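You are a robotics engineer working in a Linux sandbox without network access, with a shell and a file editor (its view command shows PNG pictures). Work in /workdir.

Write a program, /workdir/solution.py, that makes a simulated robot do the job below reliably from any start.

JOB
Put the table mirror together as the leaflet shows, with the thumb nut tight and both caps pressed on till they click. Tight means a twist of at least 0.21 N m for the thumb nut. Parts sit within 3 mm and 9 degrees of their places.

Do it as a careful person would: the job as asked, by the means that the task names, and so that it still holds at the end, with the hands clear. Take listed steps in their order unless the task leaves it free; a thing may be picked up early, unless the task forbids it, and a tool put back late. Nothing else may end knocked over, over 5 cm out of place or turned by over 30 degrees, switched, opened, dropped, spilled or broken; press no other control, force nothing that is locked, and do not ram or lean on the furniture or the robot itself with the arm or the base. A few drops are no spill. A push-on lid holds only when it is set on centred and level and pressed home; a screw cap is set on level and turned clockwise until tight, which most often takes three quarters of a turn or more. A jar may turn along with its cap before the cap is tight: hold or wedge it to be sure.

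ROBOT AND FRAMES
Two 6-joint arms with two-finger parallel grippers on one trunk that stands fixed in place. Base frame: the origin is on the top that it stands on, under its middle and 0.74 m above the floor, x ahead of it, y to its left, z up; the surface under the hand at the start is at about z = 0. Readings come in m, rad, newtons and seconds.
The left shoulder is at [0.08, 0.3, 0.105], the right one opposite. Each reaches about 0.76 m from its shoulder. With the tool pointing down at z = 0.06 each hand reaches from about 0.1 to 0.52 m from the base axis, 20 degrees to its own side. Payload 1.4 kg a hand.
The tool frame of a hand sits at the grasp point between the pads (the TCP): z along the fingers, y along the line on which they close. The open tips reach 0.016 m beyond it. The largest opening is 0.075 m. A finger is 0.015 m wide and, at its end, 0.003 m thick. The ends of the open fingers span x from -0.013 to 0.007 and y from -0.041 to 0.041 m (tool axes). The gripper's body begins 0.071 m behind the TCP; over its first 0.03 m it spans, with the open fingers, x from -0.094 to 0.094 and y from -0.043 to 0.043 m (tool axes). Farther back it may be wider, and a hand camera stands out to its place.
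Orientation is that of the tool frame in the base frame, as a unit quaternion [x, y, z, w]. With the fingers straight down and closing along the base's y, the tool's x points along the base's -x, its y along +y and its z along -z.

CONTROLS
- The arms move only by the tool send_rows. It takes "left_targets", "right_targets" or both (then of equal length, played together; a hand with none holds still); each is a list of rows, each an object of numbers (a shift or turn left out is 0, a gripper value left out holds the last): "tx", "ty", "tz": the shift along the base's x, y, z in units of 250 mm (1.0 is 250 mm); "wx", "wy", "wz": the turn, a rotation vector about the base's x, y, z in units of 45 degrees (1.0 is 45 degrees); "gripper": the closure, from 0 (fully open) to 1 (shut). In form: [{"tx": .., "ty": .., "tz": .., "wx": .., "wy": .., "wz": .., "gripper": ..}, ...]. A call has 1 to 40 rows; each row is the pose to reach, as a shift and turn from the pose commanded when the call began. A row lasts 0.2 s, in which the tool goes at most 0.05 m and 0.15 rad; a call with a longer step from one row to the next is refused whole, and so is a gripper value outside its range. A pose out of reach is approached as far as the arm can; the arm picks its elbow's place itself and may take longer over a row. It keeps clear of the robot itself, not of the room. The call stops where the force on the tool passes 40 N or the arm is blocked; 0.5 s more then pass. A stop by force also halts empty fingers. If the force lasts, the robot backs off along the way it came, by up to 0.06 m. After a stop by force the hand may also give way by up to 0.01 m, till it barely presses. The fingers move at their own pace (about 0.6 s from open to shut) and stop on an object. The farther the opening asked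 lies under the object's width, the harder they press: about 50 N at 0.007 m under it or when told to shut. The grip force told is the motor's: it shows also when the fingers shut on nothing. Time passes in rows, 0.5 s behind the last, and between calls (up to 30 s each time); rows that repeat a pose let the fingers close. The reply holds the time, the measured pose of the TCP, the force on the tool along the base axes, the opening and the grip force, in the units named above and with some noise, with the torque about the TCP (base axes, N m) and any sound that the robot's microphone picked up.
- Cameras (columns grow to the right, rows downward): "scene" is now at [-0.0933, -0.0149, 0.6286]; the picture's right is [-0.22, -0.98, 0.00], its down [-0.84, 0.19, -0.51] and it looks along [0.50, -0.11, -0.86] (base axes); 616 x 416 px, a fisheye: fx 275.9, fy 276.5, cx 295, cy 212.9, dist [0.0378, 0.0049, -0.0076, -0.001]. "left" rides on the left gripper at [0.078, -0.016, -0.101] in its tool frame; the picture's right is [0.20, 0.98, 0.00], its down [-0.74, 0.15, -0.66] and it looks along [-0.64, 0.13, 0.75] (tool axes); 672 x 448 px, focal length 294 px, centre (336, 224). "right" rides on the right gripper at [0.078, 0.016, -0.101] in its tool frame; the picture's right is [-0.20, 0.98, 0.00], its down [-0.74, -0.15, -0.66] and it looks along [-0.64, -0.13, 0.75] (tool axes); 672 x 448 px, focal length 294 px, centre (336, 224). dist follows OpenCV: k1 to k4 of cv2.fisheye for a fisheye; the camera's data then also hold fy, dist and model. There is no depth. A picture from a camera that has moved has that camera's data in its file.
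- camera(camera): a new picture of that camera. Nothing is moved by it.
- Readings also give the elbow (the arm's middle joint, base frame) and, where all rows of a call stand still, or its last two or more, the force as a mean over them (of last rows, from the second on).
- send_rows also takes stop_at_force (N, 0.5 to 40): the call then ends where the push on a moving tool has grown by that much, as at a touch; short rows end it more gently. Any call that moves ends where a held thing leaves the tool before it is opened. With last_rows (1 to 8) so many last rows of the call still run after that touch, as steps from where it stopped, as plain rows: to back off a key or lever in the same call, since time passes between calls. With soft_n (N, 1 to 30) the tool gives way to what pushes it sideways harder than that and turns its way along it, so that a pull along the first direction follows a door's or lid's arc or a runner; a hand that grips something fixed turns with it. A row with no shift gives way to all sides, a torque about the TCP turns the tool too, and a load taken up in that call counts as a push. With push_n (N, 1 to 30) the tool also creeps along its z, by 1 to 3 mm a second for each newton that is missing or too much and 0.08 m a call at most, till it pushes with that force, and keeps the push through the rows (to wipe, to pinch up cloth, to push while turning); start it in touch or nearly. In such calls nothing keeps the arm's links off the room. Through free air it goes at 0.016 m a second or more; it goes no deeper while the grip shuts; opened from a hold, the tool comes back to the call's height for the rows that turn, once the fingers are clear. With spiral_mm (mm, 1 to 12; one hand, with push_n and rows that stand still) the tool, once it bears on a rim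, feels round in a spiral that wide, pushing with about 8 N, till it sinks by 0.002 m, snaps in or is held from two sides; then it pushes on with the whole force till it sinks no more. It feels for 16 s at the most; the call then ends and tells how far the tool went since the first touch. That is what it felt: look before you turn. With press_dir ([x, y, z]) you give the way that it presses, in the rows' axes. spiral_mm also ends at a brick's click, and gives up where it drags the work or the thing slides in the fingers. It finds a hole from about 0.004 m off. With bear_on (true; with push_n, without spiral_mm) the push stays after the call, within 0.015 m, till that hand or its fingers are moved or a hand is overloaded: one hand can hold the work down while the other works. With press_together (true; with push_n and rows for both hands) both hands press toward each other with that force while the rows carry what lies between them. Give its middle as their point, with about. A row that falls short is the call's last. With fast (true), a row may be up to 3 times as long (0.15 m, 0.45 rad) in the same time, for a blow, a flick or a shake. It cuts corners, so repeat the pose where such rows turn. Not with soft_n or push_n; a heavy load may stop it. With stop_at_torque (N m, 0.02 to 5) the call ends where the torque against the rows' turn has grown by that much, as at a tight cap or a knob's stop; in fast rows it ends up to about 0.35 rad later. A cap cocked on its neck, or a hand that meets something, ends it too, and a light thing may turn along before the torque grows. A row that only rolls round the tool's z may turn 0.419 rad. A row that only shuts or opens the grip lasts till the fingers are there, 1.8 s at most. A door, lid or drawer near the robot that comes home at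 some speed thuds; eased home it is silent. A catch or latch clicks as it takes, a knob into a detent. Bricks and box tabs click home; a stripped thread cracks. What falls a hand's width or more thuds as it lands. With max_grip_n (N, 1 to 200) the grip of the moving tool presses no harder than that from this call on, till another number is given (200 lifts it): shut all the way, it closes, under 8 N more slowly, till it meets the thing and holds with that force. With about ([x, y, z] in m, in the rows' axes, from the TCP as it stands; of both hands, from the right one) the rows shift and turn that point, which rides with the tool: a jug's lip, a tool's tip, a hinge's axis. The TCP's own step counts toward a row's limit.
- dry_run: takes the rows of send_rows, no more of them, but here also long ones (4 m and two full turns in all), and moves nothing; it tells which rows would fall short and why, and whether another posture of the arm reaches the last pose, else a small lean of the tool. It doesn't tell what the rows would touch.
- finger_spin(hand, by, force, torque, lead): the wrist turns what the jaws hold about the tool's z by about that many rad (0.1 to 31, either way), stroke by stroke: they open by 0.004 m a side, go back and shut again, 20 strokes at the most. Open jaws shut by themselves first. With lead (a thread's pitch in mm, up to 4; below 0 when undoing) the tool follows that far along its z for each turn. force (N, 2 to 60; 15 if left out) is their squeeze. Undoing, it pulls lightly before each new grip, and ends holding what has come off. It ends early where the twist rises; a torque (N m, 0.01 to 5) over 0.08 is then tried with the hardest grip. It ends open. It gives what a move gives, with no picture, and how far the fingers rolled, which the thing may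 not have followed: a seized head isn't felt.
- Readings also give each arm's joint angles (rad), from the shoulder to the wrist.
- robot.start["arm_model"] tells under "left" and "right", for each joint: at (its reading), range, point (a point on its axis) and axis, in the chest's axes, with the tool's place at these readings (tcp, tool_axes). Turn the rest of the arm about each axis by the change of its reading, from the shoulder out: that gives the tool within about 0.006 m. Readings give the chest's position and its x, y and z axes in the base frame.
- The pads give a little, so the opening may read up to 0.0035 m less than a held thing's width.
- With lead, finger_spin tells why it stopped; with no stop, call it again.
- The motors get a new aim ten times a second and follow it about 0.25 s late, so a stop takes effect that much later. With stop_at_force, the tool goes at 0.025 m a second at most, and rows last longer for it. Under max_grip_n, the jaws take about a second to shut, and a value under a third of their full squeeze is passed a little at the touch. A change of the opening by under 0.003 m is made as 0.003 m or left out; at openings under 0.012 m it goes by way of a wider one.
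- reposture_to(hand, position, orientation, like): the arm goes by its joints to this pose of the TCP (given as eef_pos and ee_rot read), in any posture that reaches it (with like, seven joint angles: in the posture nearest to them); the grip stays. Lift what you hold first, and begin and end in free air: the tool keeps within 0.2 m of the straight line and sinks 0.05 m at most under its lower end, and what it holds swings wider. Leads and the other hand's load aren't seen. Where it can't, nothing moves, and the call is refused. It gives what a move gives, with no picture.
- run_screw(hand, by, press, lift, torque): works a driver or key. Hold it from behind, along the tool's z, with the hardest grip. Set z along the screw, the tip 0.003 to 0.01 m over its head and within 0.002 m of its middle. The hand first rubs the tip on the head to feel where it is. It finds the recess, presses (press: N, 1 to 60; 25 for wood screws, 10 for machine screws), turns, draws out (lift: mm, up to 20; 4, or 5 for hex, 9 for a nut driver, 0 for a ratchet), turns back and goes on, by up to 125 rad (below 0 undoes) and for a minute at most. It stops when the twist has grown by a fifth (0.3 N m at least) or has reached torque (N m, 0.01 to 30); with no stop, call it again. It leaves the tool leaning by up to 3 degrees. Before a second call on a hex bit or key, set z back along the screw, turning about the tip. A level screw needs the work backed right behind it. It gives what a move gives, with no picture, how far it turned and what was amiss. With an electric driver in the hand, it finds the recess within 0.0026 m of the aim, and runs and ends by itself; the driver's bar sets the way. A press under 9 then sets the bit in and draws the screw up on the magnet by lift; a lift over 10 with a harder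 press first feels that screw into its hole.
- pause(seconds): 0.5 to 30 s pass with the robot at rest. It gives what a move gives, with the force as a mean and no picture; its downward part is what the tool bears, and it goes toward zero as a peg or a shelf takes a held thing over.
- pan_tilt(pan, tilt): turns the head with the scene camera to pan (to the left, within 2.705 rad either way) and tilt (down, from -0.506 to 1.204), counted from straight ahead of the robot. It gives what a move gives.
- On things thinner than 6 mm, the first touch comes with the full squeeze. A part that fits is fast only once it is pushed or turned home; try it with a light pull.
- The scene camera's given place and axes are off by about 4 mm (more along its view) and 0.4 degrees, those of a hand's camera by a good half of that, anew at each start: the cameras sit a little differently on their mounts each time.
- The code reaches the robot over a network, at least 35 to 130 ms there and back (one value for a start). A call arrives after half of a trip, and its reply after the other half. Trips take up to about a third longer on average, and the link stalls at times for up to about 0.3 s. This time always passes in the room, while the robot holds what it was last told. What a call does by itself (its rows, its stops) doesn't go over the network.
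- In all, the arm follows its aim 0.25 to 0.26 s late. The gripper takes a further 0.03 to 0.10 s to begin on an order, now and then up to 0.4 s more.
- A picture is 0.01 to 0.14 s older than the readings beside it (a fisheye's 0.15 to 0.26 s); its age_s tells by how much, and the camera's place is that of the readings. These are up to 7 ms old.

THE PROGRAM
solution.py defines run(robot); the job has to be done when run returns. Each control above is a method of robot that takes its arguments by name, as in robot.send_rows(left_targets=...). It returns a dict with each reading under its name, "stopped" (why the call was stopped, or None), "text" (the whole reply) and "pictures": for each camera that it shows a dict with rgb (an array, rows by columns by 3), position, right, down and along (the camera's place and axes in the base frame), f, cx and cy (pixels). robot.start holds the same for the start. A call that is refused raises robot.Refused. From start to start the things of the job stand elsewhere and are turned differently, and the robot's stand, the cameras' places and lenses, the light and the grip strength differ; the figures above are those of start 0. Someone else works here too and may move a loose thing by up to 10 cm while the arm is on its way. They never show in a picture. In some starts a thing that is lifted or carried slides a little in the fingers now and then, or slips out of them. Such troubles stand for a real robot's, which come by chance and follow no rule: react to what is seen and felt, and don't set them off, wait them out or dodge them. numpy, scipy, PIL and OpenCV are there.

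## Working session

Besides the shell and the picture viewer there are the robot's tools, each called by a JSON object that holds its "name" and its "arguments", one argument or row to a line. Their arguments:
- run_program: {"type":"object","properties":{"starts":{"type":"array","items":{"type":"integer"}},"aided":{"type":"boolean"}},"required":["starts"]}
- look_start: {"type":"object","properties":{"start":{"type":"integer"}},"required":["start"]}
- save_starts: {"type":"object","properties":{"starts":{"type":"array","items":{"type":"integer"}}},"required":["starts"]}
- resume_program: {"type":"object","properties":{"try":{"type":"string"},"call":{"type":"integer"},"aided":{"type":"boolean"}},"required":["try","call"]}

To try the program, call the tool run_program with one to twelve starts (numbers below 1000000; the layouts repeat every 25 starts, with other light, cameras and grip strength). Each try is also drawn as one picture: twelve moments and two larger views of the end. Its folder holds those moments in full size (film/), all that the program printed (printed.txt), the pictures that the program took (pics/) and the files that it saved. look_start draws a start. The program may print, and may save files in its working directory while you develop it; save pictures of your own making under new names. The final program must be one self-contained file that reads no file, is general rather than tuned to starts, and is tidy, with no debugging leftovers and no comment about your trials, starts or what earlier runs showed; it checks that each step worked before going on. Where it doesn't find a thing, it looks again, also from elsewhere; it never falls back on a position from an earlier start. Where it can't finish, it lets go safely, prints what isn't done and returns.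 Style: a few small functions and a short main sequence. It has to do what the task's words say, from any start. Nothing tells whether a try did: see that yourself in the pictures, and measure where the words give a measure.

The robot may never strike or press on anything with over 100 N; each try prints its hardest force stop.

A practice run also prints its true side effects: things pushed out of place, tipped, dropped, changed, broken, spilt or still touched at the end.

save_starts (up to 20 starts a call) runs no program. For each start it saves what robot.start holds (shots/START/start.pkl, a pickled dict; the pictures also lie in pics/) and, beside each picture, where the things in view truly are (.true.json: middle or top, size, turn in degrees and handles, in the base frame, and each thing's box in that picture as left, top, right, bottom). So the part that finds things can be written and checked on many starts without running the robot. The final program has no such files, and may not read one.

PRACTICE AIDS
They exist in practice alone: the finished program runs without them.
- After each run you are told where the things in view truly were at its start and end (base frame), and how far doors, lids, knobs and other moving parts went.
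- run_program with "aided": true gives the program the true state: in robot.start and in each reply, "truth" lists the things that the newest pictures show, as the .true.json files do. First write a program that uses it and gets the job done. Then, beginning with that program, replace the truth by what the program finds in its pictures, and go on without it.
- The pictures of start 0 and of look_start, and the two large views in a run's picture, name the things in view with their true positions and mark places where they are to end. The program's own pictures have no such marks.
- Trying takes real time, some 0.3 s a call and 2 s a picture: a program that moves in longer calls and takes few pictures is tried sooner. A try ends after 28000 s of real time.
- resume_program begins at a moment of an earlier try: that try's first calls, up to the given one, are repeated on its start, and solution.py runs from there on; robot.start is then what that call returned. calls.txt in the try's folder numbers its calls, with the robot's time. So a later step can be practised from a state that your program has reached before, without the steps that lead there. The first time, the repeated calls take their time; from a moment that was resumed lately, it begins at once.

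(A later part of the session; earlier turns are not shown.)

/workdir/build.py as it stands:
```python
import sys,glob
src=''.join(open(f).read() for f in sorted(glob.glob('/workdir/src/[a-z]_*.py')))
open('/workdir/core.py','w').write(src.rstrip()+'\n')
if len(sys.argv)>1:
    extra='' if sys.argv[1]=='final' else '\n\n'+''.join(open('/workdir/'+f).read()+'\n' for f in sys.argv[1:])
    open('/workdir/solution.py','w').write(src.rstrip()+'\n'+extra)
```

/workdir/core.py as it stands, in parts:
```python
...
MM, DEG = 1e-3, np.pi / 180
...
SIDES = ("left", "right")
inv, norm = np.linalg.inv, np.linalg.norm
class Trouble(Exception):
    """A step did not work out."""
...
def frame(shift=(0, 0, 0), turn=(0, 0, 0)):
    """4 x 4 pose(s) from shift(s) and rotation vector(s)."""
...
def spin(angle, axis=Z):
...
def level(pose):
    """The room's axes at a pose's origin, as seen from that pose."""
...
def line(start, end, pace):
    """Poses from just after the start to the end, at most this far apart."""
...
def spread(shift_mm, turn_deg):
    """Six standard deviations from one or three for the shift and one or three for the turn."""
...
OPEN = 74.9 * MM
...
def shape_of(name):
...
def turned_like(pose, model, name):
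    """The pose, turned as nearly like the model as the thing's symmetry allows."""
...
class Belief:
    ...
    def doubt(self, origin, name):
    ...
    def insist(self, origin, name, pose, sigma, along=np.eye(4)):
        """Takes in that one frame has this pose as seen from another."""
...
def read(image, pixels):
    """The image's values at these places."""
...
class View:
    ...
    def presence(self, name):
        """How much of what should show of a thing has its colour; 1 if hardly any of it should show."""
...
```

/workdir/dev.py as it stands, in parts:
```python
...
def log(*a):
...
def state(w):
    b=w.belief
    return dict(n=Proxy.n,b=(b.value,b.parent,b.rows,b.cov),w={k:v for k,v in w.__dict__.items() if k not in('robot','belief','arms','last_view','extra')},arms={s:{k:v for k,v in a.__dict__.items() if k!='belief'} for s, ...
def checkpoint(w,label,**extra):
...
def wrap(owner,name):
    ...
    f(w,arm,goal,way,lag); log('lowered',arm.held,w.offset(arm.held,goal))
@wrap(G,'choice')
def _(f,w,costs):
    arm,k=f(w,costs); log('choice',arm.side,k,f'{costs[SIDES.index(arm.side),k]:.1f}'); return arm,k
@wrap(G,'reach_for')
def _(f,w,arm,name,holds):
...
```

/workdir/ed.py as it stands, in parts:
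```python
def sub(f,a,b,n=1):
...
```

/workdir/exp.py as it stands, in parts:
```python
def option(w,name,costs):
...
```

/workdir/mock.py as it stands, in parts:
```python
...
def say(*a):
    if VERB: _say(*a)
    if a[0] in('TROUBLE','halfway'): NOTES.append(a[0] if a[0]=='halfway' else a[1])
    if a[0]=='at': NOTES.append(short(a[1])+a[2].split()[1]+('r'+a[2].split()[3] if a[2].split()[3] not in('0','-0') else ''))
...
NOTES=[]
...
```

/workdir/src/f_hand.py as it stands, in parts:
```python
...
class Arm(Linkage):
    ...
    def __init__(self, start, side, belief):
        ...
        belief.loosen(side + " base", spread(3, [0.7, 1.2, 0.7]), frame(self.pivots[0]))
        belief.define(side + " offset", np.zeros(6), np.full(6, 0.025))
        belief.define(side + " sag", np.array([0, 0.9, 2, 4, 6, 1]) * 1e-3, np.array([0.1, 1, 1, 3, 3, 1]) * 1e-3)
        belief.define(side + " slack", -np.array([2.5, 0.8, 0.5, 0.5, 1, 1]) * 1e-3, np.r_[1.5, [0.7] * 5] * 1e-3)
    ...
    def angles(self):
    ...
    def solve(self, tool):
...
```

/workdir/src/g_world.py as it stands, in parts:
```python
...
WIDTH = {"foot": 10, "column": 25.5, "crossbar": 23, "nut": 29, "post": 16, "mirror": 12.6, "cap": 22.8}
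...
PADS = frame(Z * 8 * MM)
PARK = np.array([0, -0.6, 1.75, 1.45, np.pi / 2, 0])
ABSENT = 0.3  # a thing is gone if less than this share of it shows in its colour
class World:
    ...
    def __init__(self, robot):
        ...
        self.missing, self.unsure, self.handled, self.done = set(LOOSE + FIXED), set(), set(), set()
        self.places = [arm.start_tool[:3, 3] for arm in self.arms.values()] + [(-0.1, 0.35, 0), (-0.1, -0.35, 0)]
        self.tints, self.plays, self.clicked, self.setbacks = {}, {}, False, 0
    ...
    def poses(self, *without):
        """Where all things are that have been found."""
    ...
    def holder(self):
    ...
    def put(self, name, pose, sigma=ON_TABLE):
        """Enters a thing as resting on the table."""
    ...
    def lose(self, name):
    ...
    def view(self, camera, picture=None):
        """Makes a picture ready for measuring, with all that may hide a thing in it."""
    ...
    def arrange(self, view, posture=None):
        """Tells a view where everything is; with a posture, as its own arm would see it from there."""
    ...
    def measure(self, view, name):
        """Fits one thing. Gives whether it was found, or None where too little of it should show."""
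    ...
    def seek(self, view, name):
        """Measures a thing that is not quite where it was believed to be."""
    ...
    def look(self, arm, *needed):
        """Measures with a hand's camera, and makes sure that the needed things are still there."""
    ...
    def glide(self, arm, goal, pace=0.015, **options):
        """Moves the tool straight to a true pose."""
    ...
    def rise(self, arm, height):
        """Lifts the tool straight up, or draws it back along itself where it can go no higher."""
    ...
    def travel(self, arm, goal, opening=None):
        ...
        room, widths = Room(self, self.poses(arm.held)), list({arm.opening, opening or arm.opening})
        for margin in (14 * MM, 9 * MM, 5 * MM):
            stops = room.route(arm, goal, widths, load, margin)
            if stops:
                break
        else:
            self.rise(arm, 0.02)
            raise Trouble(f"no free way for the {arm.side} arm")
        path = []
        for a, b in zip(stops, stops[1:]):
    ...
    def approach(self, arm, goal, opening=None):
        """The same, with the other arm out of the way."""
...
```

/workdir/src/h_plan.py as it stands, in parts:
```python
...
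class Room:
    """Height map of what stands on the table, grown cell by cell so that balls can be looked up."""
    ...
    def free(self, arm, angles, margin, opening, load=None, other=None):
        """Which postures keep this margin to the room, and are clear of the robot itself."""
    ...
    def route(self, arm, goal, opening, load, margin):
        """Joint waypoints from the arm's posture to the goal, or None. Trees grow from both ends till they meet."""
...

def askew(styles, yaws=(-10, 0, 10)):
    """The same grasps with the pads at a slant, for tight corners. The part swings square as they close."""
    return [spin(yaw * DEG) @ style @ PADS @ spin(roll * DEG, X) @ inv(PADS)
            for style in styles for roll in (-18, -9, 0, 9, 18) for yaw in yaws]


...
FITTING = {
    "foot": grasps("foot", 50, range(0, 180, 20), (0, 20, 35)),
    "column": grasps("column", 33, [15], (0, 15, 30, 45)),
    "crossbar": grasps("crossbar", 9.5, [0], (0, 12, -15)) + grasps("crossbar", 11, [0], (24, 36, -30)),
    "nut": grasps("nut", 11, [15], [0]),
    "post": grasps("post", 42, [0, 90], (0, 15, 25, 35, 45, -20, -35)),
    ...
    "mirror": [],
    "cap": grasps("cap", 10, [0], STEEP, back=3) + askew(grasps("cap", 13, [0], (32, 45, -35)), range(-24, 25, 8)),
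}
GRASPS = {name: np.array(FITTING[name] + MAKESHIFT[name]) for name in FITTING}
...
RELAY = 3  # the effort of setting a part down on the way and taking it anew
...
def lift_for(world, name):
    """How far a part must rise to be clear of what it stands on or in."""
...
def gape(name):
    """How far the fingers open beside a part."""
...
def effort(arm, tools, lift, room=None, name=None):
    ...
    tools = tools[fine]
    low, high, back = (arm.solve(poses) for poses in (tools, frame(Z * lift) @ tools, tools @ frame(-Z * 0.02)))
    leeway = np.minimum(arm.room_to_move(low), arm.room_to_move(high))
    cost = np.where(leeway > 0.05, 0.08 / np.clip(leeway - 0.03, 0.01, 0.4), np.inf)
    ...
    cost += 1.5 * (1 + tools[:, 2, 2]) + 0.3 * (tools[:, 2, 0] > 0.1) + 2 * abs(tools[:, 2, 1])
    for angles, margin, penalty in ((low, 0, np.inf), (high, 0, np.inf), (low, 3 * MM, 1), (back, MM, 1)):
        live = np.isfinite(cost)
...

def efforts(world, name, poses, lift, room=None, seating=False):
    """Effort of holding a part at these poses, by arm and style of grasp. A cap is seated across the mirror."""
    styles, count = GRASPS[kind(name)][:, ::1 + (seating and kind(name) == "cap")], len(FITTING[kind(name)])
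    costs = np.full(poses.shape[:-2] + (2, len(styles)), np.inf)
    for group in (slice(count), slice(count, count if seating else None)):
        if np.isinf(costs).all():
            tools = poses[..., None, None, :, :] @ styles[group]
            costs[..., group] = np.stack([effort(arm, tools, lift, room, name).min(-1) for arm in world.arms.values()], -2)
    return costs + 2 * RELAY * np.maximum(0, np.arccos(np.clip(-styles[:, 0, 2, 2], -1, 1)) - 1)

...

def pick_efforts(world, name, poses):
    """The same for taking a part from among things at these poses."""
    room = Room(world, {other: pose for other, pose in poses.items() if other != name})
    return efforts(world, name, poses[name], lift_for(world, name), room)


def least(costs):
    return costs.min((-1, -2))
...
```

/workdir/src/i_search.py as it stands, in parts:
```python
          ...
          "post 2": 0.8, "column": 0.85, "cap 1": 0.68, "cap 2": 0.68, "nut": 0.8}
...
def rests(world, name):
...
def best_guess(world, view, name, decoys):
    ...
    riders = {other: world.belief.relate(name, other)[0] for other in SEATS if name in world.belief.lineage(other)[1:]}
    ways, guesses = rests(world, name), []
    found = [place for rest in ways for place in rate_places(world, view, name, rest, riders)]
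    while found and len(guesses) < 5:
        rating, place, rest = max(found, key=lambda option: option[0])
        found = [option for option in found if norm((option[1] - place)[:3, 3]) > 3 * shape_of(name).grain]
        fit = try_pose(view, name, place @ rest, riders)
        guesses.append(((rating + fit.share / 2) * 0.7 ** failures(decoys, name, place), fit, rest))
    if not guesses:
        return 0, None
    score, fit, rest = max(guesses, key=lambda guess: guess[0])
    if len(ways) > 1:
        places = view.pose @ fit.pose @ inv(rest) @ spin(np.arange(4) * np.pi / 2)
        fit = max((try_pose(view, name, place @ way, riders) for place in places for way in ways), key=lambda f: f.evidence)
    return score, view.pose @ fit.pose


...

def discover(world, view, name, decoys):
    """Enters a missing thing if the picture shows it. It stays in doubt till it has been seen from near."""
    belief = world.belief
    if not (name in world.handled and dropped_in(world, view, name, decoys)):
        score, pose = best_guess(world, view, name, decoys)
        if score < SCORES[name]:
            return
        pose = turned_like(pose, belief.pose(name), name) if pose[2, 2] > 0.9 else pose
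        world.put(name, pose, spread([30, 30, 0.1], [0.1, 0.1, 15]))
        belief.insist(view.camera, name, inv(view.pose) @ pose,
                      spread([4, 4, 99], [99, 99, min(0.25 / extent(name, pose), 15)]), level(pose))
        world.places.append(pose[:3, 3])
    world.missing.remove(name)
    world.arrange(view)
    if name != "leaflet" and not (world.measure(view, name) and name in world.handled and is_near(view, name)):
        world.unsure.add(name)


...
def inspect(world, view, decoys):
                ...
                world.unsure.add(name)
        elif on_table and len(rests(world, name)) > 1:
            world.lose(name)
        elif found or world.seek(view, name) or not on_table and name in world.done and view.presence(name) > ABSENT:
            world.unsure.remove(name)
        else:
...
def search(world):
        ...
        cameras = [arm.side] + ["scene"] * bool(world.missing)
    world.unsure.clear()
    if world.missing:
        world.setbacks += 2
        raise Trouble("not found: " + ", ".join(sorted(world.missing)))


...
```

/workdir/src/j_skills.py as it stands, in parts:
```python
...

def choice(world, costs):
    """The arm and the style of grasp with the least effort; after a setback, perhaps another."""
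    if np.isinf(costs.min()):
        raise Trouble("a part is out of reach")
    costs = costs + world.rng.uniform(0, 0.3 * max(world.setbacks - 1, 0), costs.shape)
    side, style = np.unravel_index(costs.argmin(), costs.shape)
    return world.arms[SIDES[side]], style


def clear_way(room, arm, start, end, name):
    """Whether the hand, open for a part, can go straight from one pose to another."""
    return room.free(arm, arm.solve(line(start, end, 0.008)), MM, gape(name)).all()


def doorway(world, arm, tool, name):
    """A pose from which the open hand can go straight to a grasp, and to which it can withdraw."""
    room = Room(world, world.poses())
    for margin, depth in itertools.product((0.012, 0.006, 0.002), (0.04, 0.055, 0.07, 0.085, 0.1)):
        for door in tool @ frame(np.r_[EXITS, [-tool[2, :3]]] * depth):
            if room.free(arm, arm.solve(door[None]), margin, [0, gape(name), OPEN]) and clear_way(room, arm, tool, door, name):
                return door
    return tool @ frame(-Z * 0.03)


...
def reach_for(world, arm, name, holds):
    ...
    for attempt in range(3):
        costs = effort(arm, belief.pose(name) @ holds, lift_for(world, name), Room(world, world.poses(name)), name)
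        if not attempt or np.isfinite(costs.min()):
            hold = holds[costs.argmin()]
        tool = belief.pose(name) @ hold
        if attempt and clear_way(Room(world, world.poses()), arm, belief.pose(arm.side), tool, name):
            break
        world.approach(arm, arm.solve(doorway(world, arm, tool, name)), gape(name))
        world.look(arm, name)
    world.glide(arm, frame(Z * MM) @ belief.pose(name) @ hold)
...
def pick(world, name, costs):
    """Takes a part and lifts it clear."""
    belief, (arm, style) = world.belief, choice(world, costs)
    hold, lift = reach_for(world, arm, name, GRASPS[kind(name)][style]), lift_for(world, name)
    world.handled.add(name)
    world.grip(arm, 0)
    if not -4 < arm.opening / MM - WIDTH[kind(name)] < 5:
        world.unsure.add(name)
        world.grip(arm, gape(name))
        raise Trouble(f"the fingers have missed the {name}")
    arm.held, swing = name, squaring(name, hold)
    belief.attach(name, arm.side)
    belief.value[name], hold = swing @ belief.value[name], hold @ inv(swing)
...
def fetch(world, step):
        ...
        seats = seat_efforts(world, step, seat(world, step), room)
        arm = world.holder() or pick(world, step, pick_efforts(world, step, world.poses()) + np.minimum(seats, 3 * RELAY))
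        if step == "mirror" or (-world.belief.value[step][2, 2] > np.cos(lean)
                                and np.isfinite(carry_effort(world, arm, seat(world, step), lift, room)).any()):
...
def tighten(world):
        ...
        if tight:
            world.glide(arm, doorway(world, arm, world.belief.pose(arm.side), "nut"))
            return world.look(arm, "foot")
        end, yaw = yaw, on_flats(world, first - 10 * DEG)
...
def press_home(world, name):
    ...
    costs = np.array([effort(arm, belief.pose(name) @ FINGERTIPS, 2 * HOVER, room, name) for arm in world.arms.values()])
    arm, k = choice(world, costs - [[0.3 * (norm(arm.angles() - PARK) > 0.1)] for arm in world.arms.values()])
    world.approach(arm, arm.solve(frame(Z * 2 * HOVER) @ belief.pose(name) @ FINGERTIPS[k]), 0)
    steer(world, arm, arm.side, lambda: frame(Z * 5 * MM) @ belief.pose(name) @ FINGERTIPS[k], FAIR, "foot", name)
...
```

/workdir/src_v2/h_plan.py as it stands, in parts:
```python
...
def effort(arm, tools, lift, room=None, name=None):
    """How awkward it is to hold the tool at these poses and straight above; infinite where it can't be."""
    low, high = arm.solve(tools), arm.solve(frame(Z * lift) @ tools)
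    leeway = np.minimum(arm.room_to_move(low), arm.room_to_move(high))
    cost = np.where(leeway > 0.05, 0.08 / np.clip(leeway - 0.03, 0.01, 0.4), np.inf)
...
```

```bash
cd /workdir && python - <<'E'
from ed import sub
sub('f_hand.py','np.zeros(6), np.full(6, 0.025))','np.zeros(6), np.array([15, 15, 18, 55, 30, 45]) * 1e-3)')
sub('f_hand.py','np.array([0, 0.9, 2, 4, 6, 1]) * 1e-3','np.array([0, 0.8, 2.5, 6, 9, 1]) * 1e-3')
sub('g_world.py','PARK = np.array([0, -0.6, 1.75, 1.45, np.pi / 2, 0])','PARK = np.array([0, -0.6, 1.8, 1.33, np.pi / 2, 0])')
sub('g_world.py','[(-0.1, 0.35, 0), (-0.1, -0.35, 0)]','[(-0.08, 0.44, 0), (-0.08, -0.44, 0)]')
sub('g_world.py','''        for margin in (14 * MM, 9 * MM, 5 * MM):
            stops = room.route(arm, goal, widths, load, margin)
            if stops:
                break
        else:
            self.rise(arm, 0.02)
            raise Trouble(f"no free way for the {arm.side} arm")
''','''        for margin in (14, 9, 5, 5, 5):
            stops = room.route(arm, goal, widths, load, margin * MM)
            if stops:
                break
            if margin == 5:
                self.rise(arm, 0.02)
        else:
            raise Trouble(f"no free way for the {arm.side} arm")
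''')
sub('h_plan.py','''def askew(styles, yaws=(-10, 0, 10)):
    """The same grasps with the pads at a slant, for tight corners. The part swings square as they close."""
    return [spin(yaw * DEG) @ style @ PADS @ spin(roll * DEG, X) @ inv(PADS)
            for style in styles for roll in (-18, -9, 0, 9, 18) for yaw in yaws]
''','''def askew(styles):
    """The same grasps with the pads at a slant, for tight corners. The part swings square as they close."""
    slanted = [(style, spin(yaw * DEG) @ style @ PADS @ spin(roll * DEG, X) @ inv(PADS))
               for style in styles for roll in (-18, -9, 0, 9, 18) for yaw in range(-24, 25, 8)]
    return [new for old, new in slanted if old[0, :, 1] @ new[0, :, 1] > np.cos(18.5 * DEG)]
''')
sub('h_plan.py',', range(-24, 25, 8)),','),')
sub('h_plan.py','''    low, high, back = (arm.solve(poses) for poses in (tools, frame(Z * lift) @ tools, tools @ frame(-Z * 0.02)))
''','''    low, high = arm.solve(tools), arm.solve(frame(Z * lift) @ tools)
''')
sub('h_plan.py',', (low, 3 * MM, 1), (back, MM, 1)):',', (low, 3 * MM, 1)):')
sub('h_plan.py','''def efforts(world, name, poses, lift, room=None, seating=False):
    """Effort of holding a part at these poses, by arm and style of grasp. A cap is seated across the mirror."""
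    styles, count = GRASPS[kind(name)][:, ::1 + (seating and kind(name) == "cap")], len(FITTING[kind(name)])
    costs = np.full(poses.shape[:-2] + (2, len(styles)), np.inf)
    for group in (slice(count), slice(count, count if seating else None)):
        if np.isinf(costs).all():
            tools = poses[..., None, None, :, :] @ styles[group]
            costs[..., group] = np.stack([effort(arm, tools, lift, room, name).min(-1) for arm in world.arms.values()], -2)
    return''','''def efforts(world, name, poses, lift, room=None, seating=False, thorough=False):
    """Effort of holding a part at these poses, by arm and style of grasp. A cap is seated across the mirror."""
    styles, count = GRASPS[kind(name)][:, ::1 + (seating and kind(name) == "cap")], len(FITTING[kind(name)])
    costs = np.full(poses.shape[:-2] + (2, len(styles)), np.inf)
    for group in (slice(count), slice(count, count if seating else None)):
        if thorough or np.isinf(costs).all():
            tools = poses[..., None, None, :, :] @ styles[group]
            costs[..., group] = np.stack([effort(arm, tools, lift, room, name).min(-1) for arm in world.arms.values()], -2)
    costs[..., count:] += 1
    return''')
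sub('h_plan.py','''def pick_efforts(world, name, poses):''','''def pick_efforts(world, name, poses, thorough=False):''')
sub('h_plan.py','lift_for(world, name), room)\n\n\ndef least','lift_for(world, name), room, thorough=thorough)\n\n\ndef least')

sub('j_skills.py','''def choice(world, costs):
    """The arm and the style of grasp with the least effort; after a setback, perhaps another."""
    if np.isinf(costs.min()):
        raise Trouble("a part is out of reach")
    costs = costs + world.rng.uniform(0, 0.3 * max(world.setbacks - 1, 0), costs.shape)
    side, style = np.unravel_index(costs.argmin(), costs.shape)
    return world.arms[SIDES[side]], style
''','''def ranked(costs):
    """Where the finite costs are, the lowest first."""
    return np.argsort(costs, None)[:np.isfinite(costs).sum()]


def choices(world, name, costs):
    """Arms and styles of grasp by rising effort; after setbacks, in a somewhat shuffled order."""
    for k in ranked(costs + world.rng.uniform(0, 0.3 * max(world.setbacks - 1, 0), costs.shape))[:30]:
        yield world.arms[SIDES[k // costs.shape[1]]], k % costs.shape[1]
    raise Trouble(f"the {name} is out of reach")
''')
sub('j_skills.py','''def doorway(world, arm, tool, name):
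    """A pose from which the open hand can go straight to a grasp, and to which it can withdraw."""
    room = Room(world, world.poses())
    for margin, depth in itertools.product((0.012, 0.006, 0.002), (0.04, 0.055, 0.07, 0.085, 0.1)):
        for door in tool @ frame(np.r_[EXITS, [-tool[2, :3]]] * depth):
            if room.free(arm, arm.solve(door[None]), margin, [0, gape(name), OPEN]) and clear_way(room, arm, tool, door, name):
                return door
    return tool @ frame(-Z * 0.03)
''','''def doorways(world, arm, tool, name):
    """Poses from which the open hand can go straight to a grasp, and to which it can withdraw."""
    room, exits = Room(world, world.poses()), np.r_[EXITS, [-tool[2, :3]]]
    doors = tool @ frame(np.vstack([exits * depth for depth in (0.04, 0.055, 0.07, 0.085, 0.1, 0.03)]))
    for margin in (12 * MM, 6 * MM, 2 * MM):
        for door in doors[room.free(arm, arm.solve(doors), margin, [0, gape(name), OPEN], other=PARK)]:
            if clear_way(room, arm, tool, door, name):
                yield door


def way_in(world, arm, name, holds):
    """The easiest of these tool poses in a part's frame to which there is a free way, and its doorway; or None."""
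    tools = world.belief.pose(name) @ holds
    costs = effort(arm, tools, lift_for(world, name), Room(world, world.poses(name)), name)
    return next(((holds[k], door) for k in ranked(costs) for door in doorways(world, arm, tools[k], name)), None)


def withdraw(world, arm, name):
    """Opens the fingers and draws the hand back from a part."""
    world.grip(arm, gape(name))
    tool = world.belief.pose(arm.side)
    world.glide(arm, next(doorways(world, arm, tool, name), tool @ frame(-Z * 0.03)))


def seize(world, arm, name):
    """Shuts the fingers, and makes sure that they have the part."""
    world.grip(arm, 0)
    if not -4 < arm.opening / MM - WIDTH[kind(name)] < 5:
        world.unsure.add(name)
        withdraw(world, arm, name)
        raise Trouble(f"the fingers have missed the {name}")
''')
sub('j_skills.py','''arm.solve(line(start, end, 0.008)), MM, gape(name)).all()''','''arm.solve(line(start, end, 0.008)), 0, gape(name), other=PARK).all()''')
sub('j_skills.py','''        costs = effort(arm, belief.pose(name) @ holds, lift_for(world, name), Room(world, world.poses(name)), name)
        if not attempt or np.isfinite(costs.min()):
            hold = holds[costs.argmin()]
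        tool = belief.pose(name) @ hold
        if attempt and clear_way(Room(world, world.poses()), arm, belief.pose(arm.side), tool, name):
            break
        world.approach(arm, arm.solve(doorway(world, arm, tool, name)), gape(name))
''','''        way = way_in(world, arm, name, holds)
        if way is None:
            raise Trouble(f"no free way to the {name}")
        hold, door = way
        if attempt and clear_way(Room(world, world.poses()), arm, belief.pose(arm.side), belief.pose(name) @ hold, name):
            break
        world.approach(arm, arm.solve(door), gape(name))
''')
sub('j_skills.py','''    belief, (arm, style) = world.belief, choice(world, costs)
    hold, lift = reach_for(world, arm, name, GRASPS[kind(name)][style]), lift_for(world, name)
    world.handled.add(name)
    world.grip(arm, 0)
    if not -4 < arm.opening / MM - WIDTH[kind(name)] < 5:
        world.unsure.add(name)
        world.grip(arm, gape(name))
        raise Trouble(f"the fingers have missed the {name}")
''','''    belief, styles = world.belief, GRASPS[kind(name)]
    arm, style = next((arm, k) for arm, k in choices(world, name, costs) if way_in(world, arm, name, styles[k]))
    hold, lift = reach_for(world, arm, name, styles[style]), lift_for(world, name)
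    world.handled.add(name)
    seize(world, arm, name)
''')
sub('j_skills.py','''    world.grip(arm, gape(name))
    world.glide(arm, doorway(world, arm, world.belief.pose(arm.side), name))
    world.look(arm, name)
''','''    withdraw(world, arm, name)
    world.look(arm, name)
''')
sub('j_skills.py','''        arm = world.holder() or pick(world, step, pick_efforts(world, step, world.poses()) + np.minimum(seats, 3 * RELAY))
''','''        onward = np.minimum(seats, 3 * RELAY)
        arm = world.holder() or pick(world, step, pick_efforts(world, step, world.poses(), thorough=True) + onward)
''')
sub('j_skills.py','''        world.grip(arm, 0)
        if abs(arm.opening / MM - WIDTH["nut"]) > 4:
            world.unsure.add("nut")
            world.grip(arm, gape("nut"))
            raise Trouble("the fingers have missed the nut")
''','''        seize(world, arm, "nut")
''')
sub('j_skills.py','''            world.glide(arm, doorway(world, arm, world.belief.pose(arm.side), "nut"))
''','''            withdraw(world, arm, "nut")
''')
sub('j_skills.py','''    arm, k = choice(world, costs - [[0.3 * (norm(arm.angles() - PARK) > 0.1)] for arm in world.arms.values()])
''','''    parked = [[norm(arm.angles() - PARK) < 0.1] for arm in world.arms.values()]
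    arm, k = next(choices(world, name, costs + 0.3 * np.array(parked)))
''')

# search
sub('i_search.py','''    ways, guesses = rests(world, name), []
    found = [place for rest in ways for place in rate_places(world, view, name, rest, riders)]
    while found and len(guesses) < 5:
        rating, place, rest = max(found, key=lambda option: option[0])
        found = [option for option in found if norm((option[1] - place)[:3, 3]) > 3 * shape_of(name).grain]
        fit = try_pose(view, name, place @ rest, riders)
        guesses.append(((rating + fit.share / 2) * 0.7 ** failures(decoys, name, place), fit, rest))
    if not guesses:
        return 0, None
    score, fit, rest = max(guesses, key=lambda guess: guess[0])
    if len(ways) > 1:
        places = view.pose @ fit.pose @ inv(rest) @ spin(np.arange(4) * np.pi / 2)
        fit = max((try_pose(view, name, place @ way, riders) for place in places for way in ways), key=lambda f: f.evidence)
    return score, view.pose @ fit.pose
''','''    found = [place for rest in rests(world, name) for place in rate_places(world, view, name, rest, riders)]
    guesses = [(0, None)]
    while found and len(guesses) < 6:
        rating, place, rest = max(found, key=lambda option: option[0])
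        found = [option for option in found if norm((option[1] - place)[:3, 3]) > 3 * shape_of(name).grain]
        fit = try_pose(view, name, place @ rest, riders)
        guesses.append(((rating + fit.share / 2) * 0.7 ** failures(decoys, name, place), view.pose @ fit.pose))
    return max(guesses, key=lambda guess: guess[0])


def likeliest_rest(world, view, name):
    """Of the ways in which a thing may lie where it is believed to be, the pose whose edges fit best."""
    ways, pose = rests(world, name), world.belief.pose(name)
    places = pose @ inv(max(ways, key=lambda way: way[2, :3] @ pose[2, :3])) @ spin(np.arange(4) * np.pi / 2)
    fits = [try_pose(view, name, place @ way, {}) for place in places for way in ways]
    return view.pose @ max(fits, key=lambda fit: fit.evidence).pose
''')
sub('i_search.py','''def discover(world, view, name, decoys):
    """Enters a missing thing if the picture shows it. It stays in doubt till it has been seen from near."""
    belief = world.belief
    if not (name in world.handled and dropped_in(world, view, name, decoys)):
        score, pose = best_guess(world, view, name, decoys)
        if score < SCORES[name]:
            return
        pose = turned_like(pose, belief.pose(name), name) if pose[2, 2] > 0.9 else pose
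        world.put(name, pose, spread([30, 30, 0.1], [0.1, 0.1, 15]))
        belief.insist(view.camera, name, inv(view.pose) @ pose,
                      spread([4, 4, 99], [99, 99, min(0.25 / extent(name, pose), 15)]), level(pose))
        world.places.append(pose[:3, 3])
    world.missing.remove(name)
    world.arrange(view)
    if name != "leaflet" and not (world.measure(view, name) and name in world.handled and is_near(view, name)):
        world.unsure.add(name)
''','''def enter(world, view, name, pose):
    """Enters a thing as seen on the table at this pose."""
    pose = turned_like(pose, world.belief.pose(name), name) if pose[2, 2] > 0.9 else pose
    world.put(name, pose, spread([30, 30, 0.1], [0.1, 0.1, 15]))
    world.belief.insist(view.camera, name, inv(view.pose) @ pose,
                        spread([4, 4, 99], [99, 99, min(0.25 / extent(name, pose), 15)]), level(pose))


def discover(world, view, name, decoys):
    """Enters a missing thing if the picture shows it. It stays in doubt till it has been seen from near."""
    if not (name in world.handled and dropped_in(world, view, name, decoys)):
        score, pose = best_guess(world, view, name, decoys)
        if score < SCORES[name]:
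            return
        enter(world, view, name, pose)
        world.places.append(pose[:3, 3])
    world.missing.remove(name)
    world.arrange(view)
    if name != "leaflet":
        world.measure(view, name)
        world.unsure.add(name)


def confirmed(world, view, name, found):
    """Whether a look from near bears out a thing that is in doubt."""
    if world.belief.parent[name] is not None:
        return found or world.seek(view, name) or name in world.done and view.presence(name) > ABSENT
    if len(rests(world, name)) > 1:
        enter(world, view, name, likeliest_rest(world, view, name))
        found = world.measure(view, name)
    return found or world.seek(view, name)
''')
sub('i_search.py','''        elif on_table and len(rests(world, name)) > 1:
            world.lose(name)
        elif found or world.seek(view, name) or not on_table and name in world.done and view.presence(name) > ABSENT:
''','''        elif confirmed(world, view, name, found):
''')
sub('i_search.py','''    world.unsure.clear()
    if world.missing:
        world.setbacks += 2
        raise Trouble("not found: " + ", ".join(sorted(world.missing)))
''','''    world.unsure &= world.handled - world.done
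    if world.missing or world.unsure:
        world.setbacks += 1
        raise Trouble("not found: " + ", ".join(sorted(world.missing | world.unsure)))
''')
s=open('dev.py').read()
s=s.replace('''@wrap(G,'choice')
def _(f,w,costs):
    arm,k=f(w,costs); log('choice',arm.side,k,f'{costs[SIDES.index(arm.side),k]:.1f}'); return arm,k
''','''@wrap(G,'choices')
def _(f,w,name,costs):
    for arm,k in f(w,name,costs): log('choice',arm.side,k,f'{costs[SIDES.index(arm.side),k]:.1f}'); yield arm,k
@wrap(G,'seize')
def _(f,w,arm,name):
    g=w.grip
    def grip(a,o):
        g(a,o)
        if o==0 and not -4<a.opening/MM-WIDTH[kind(name)]<5: log('shut at',a.opening*1e3)
    w.grip=grip
    try: f(w,arm,name)
    finally: del w.grip
@wrap(World,'rise')
def _(f,w,arm,h):
    if h==0.02 and sys._getframe(2).f_code.co_name=='travel': log('NO ROUTE, rising')
    return f(w,arm,h)
''')
s=s.replace("if k not in('robot','belief','arms','last_view','extra')","if k not in('robot','belief','arms','last_view','extra','grip')")
s=s.replace("if a[0] in","if a[0] in")
open('dev.py','w').write(s)
s=open('mock.py').read().replace("if a[0] in('TROUBLE','halfway'): NOTES.append(a[0] if a[0]=='halfway' else a[1])","if a[0] in('TROUBLE','halfway','NO ROUTE, rising'): NOTES.append(a[-1] if len(a)<2 else a[0] if a[0]=='halfway' else a[1])")
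open('mock.py','w').write(s)
E
python build.py; (timeout 500 python mock.py "range(0,25,2)" > /tmp/m0.txt 2>&1 & timeout 500 python mock.py "range(1,25,2)" > /tmp/m1.txt 2>&1; wait; cat /tmp/m0.txt /tmp/m1.txt | sort -n)
```

```text
0 21s 338 MB 9 183 [120. -80.]|foo0|col15|cro12|nut0|nut0|pos125|pos215|mir35|cap130|cap222
1 31s 358 MB 9 182 [ 294. -170.]|col15|cro12|nut0|nut0|pos115|pos215|mir25|cap1-20|halfway|NO ROUTE, rising|cap130|cap222
2 23s 342 MB 9 187 [160.   0.]|foo0|col15|cro-15|nut0|nut0|pos115|pos215|mir40|cap130|cap230
3 22s 358 MB 9 183 [200. -80.]|foo0|col15|cro12|nut0|nut0|pos115|pos215|mir25|cap130|cap222
4 20s 344 MB 9 186 [140.  20.]|foo0|col15|cro-15|nut0|nut0|pos115|pos215|mir25|cap130|cap230
5 22s 358 MB 9 183 [120.  60.]|foo0|col15|cro12|nut0|nut0|pos115|pos215|mir25|cap122|cap238
6 20s 347 MB 9 185 [140. -20.]|foo0|col15|cro12|nut0|nut0|pos125|pos215|mir40|cap130|cap230
7 21s 358 MB 9 185 [140. -40.]|foo0|col15|cro12|nut0|nut0|pos125|pos215|mir25|cap130|cap222
8 23s 349 MB 9 183 [120. -80.]|foo0|col15|cro12|nut0|nut0|pos125|pos215|mir25|cap130|cap222
9 22s 358 MB 9 185 [160. -60.]|foo0|col15|cro12|nut0|nut0|pos125|pos215|mir25|cap130|cap222
10 24s 352 MB 9 186 [200. -60.]|foo0|col15|cro-15|nut0|nut0|pos125|pos215|no free way to the mirror|mir15|cap130|cap222
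11 22s 358 MB 9 184 [120.  60.]|foo0|col15|cro0|nut0|nut0|pos115|pos215|mir25|cap130|cap222
12 23s 354 MB 9 195 [120.  80.]|foo0|col15|cro12|nut43|halfway|nut0|nut0|pos115|pos215|mir40|cap122|cap230
13 20s 358 MB 9 183 [120. -60.]|foo0|col15|cro12|nut0|nut0|pos115|pos215|mir40|cap130|cap222
14 24s 366 MB 9 193 [100. -80.]|foo0|col15|cro12|nut0|nut0|pos115|pos225|mir45|cap122|cap245r13|halfway|cap230
15 20s 358 MB 9 183 [120. -60.]|foo0|col15|cro12|nut0|nut0|pos115|pos215|mir35|cap130|cap222
16 25s 366 MB 9 195 [140. -80.]|foo0|col15|cro0|halfway|cro-30|nut0|nut0|pos115|pos215|mir35|cap130|cap230
17 20s 358 MB 9 185 [120. -80.]|foo0|col15|cro12|nut20|nut0|pos125|pos215|mir40|cap130|cap222
18 19s 366 MB 9 184 [120. -60.]|foo20|col15|cro0|nut0|nut0|pos125|pos215|mir45|cap130|cap222
19 21s 358 MB 9 185 [120. -60.]|foo0|col15|cro12|nut20|nut0|pos115|pos215|mir40|cap130|cap222
20 19s 366 MB 9 182 [120.  60.]|foo0|col15|cro12|nut0|nut0|pos115|pos215|mir25|cap130|cap230
21 20s 358 MB 9 185 [140.  20.]|foo0|col15|cro12|nut0|nut0|pos115|pos215|mir25|cap130|cap222
22 18s 366 MB 9 185 [120. -60.]|foo0|col15|cro12|nut0|nut0|pos115|pos215|mir25|cap130|cap222
23 22s 358 MB 9 185 [140. -40.]|foo0|col15|cro12|nut0|nut0|pos125|pos215|mir25|cap130|cap222
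24 19s 366 MB 9 185 [120. -60.]|foo0|col15|cro12|nut0|nut0|pos115|pos215|mir40|cap130|cap222
```

```bash
cd /workdir && python build.py dev.py && (nohup sh -c 'for i in $(seq 1 40); do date; free -m | sed -n 2p; ps aux --sort=-rss | head -8 | cut -c1-150; sleep 60; done' > /tmp/mon.txt 2>&1 &)
```

```text
(no output)
```

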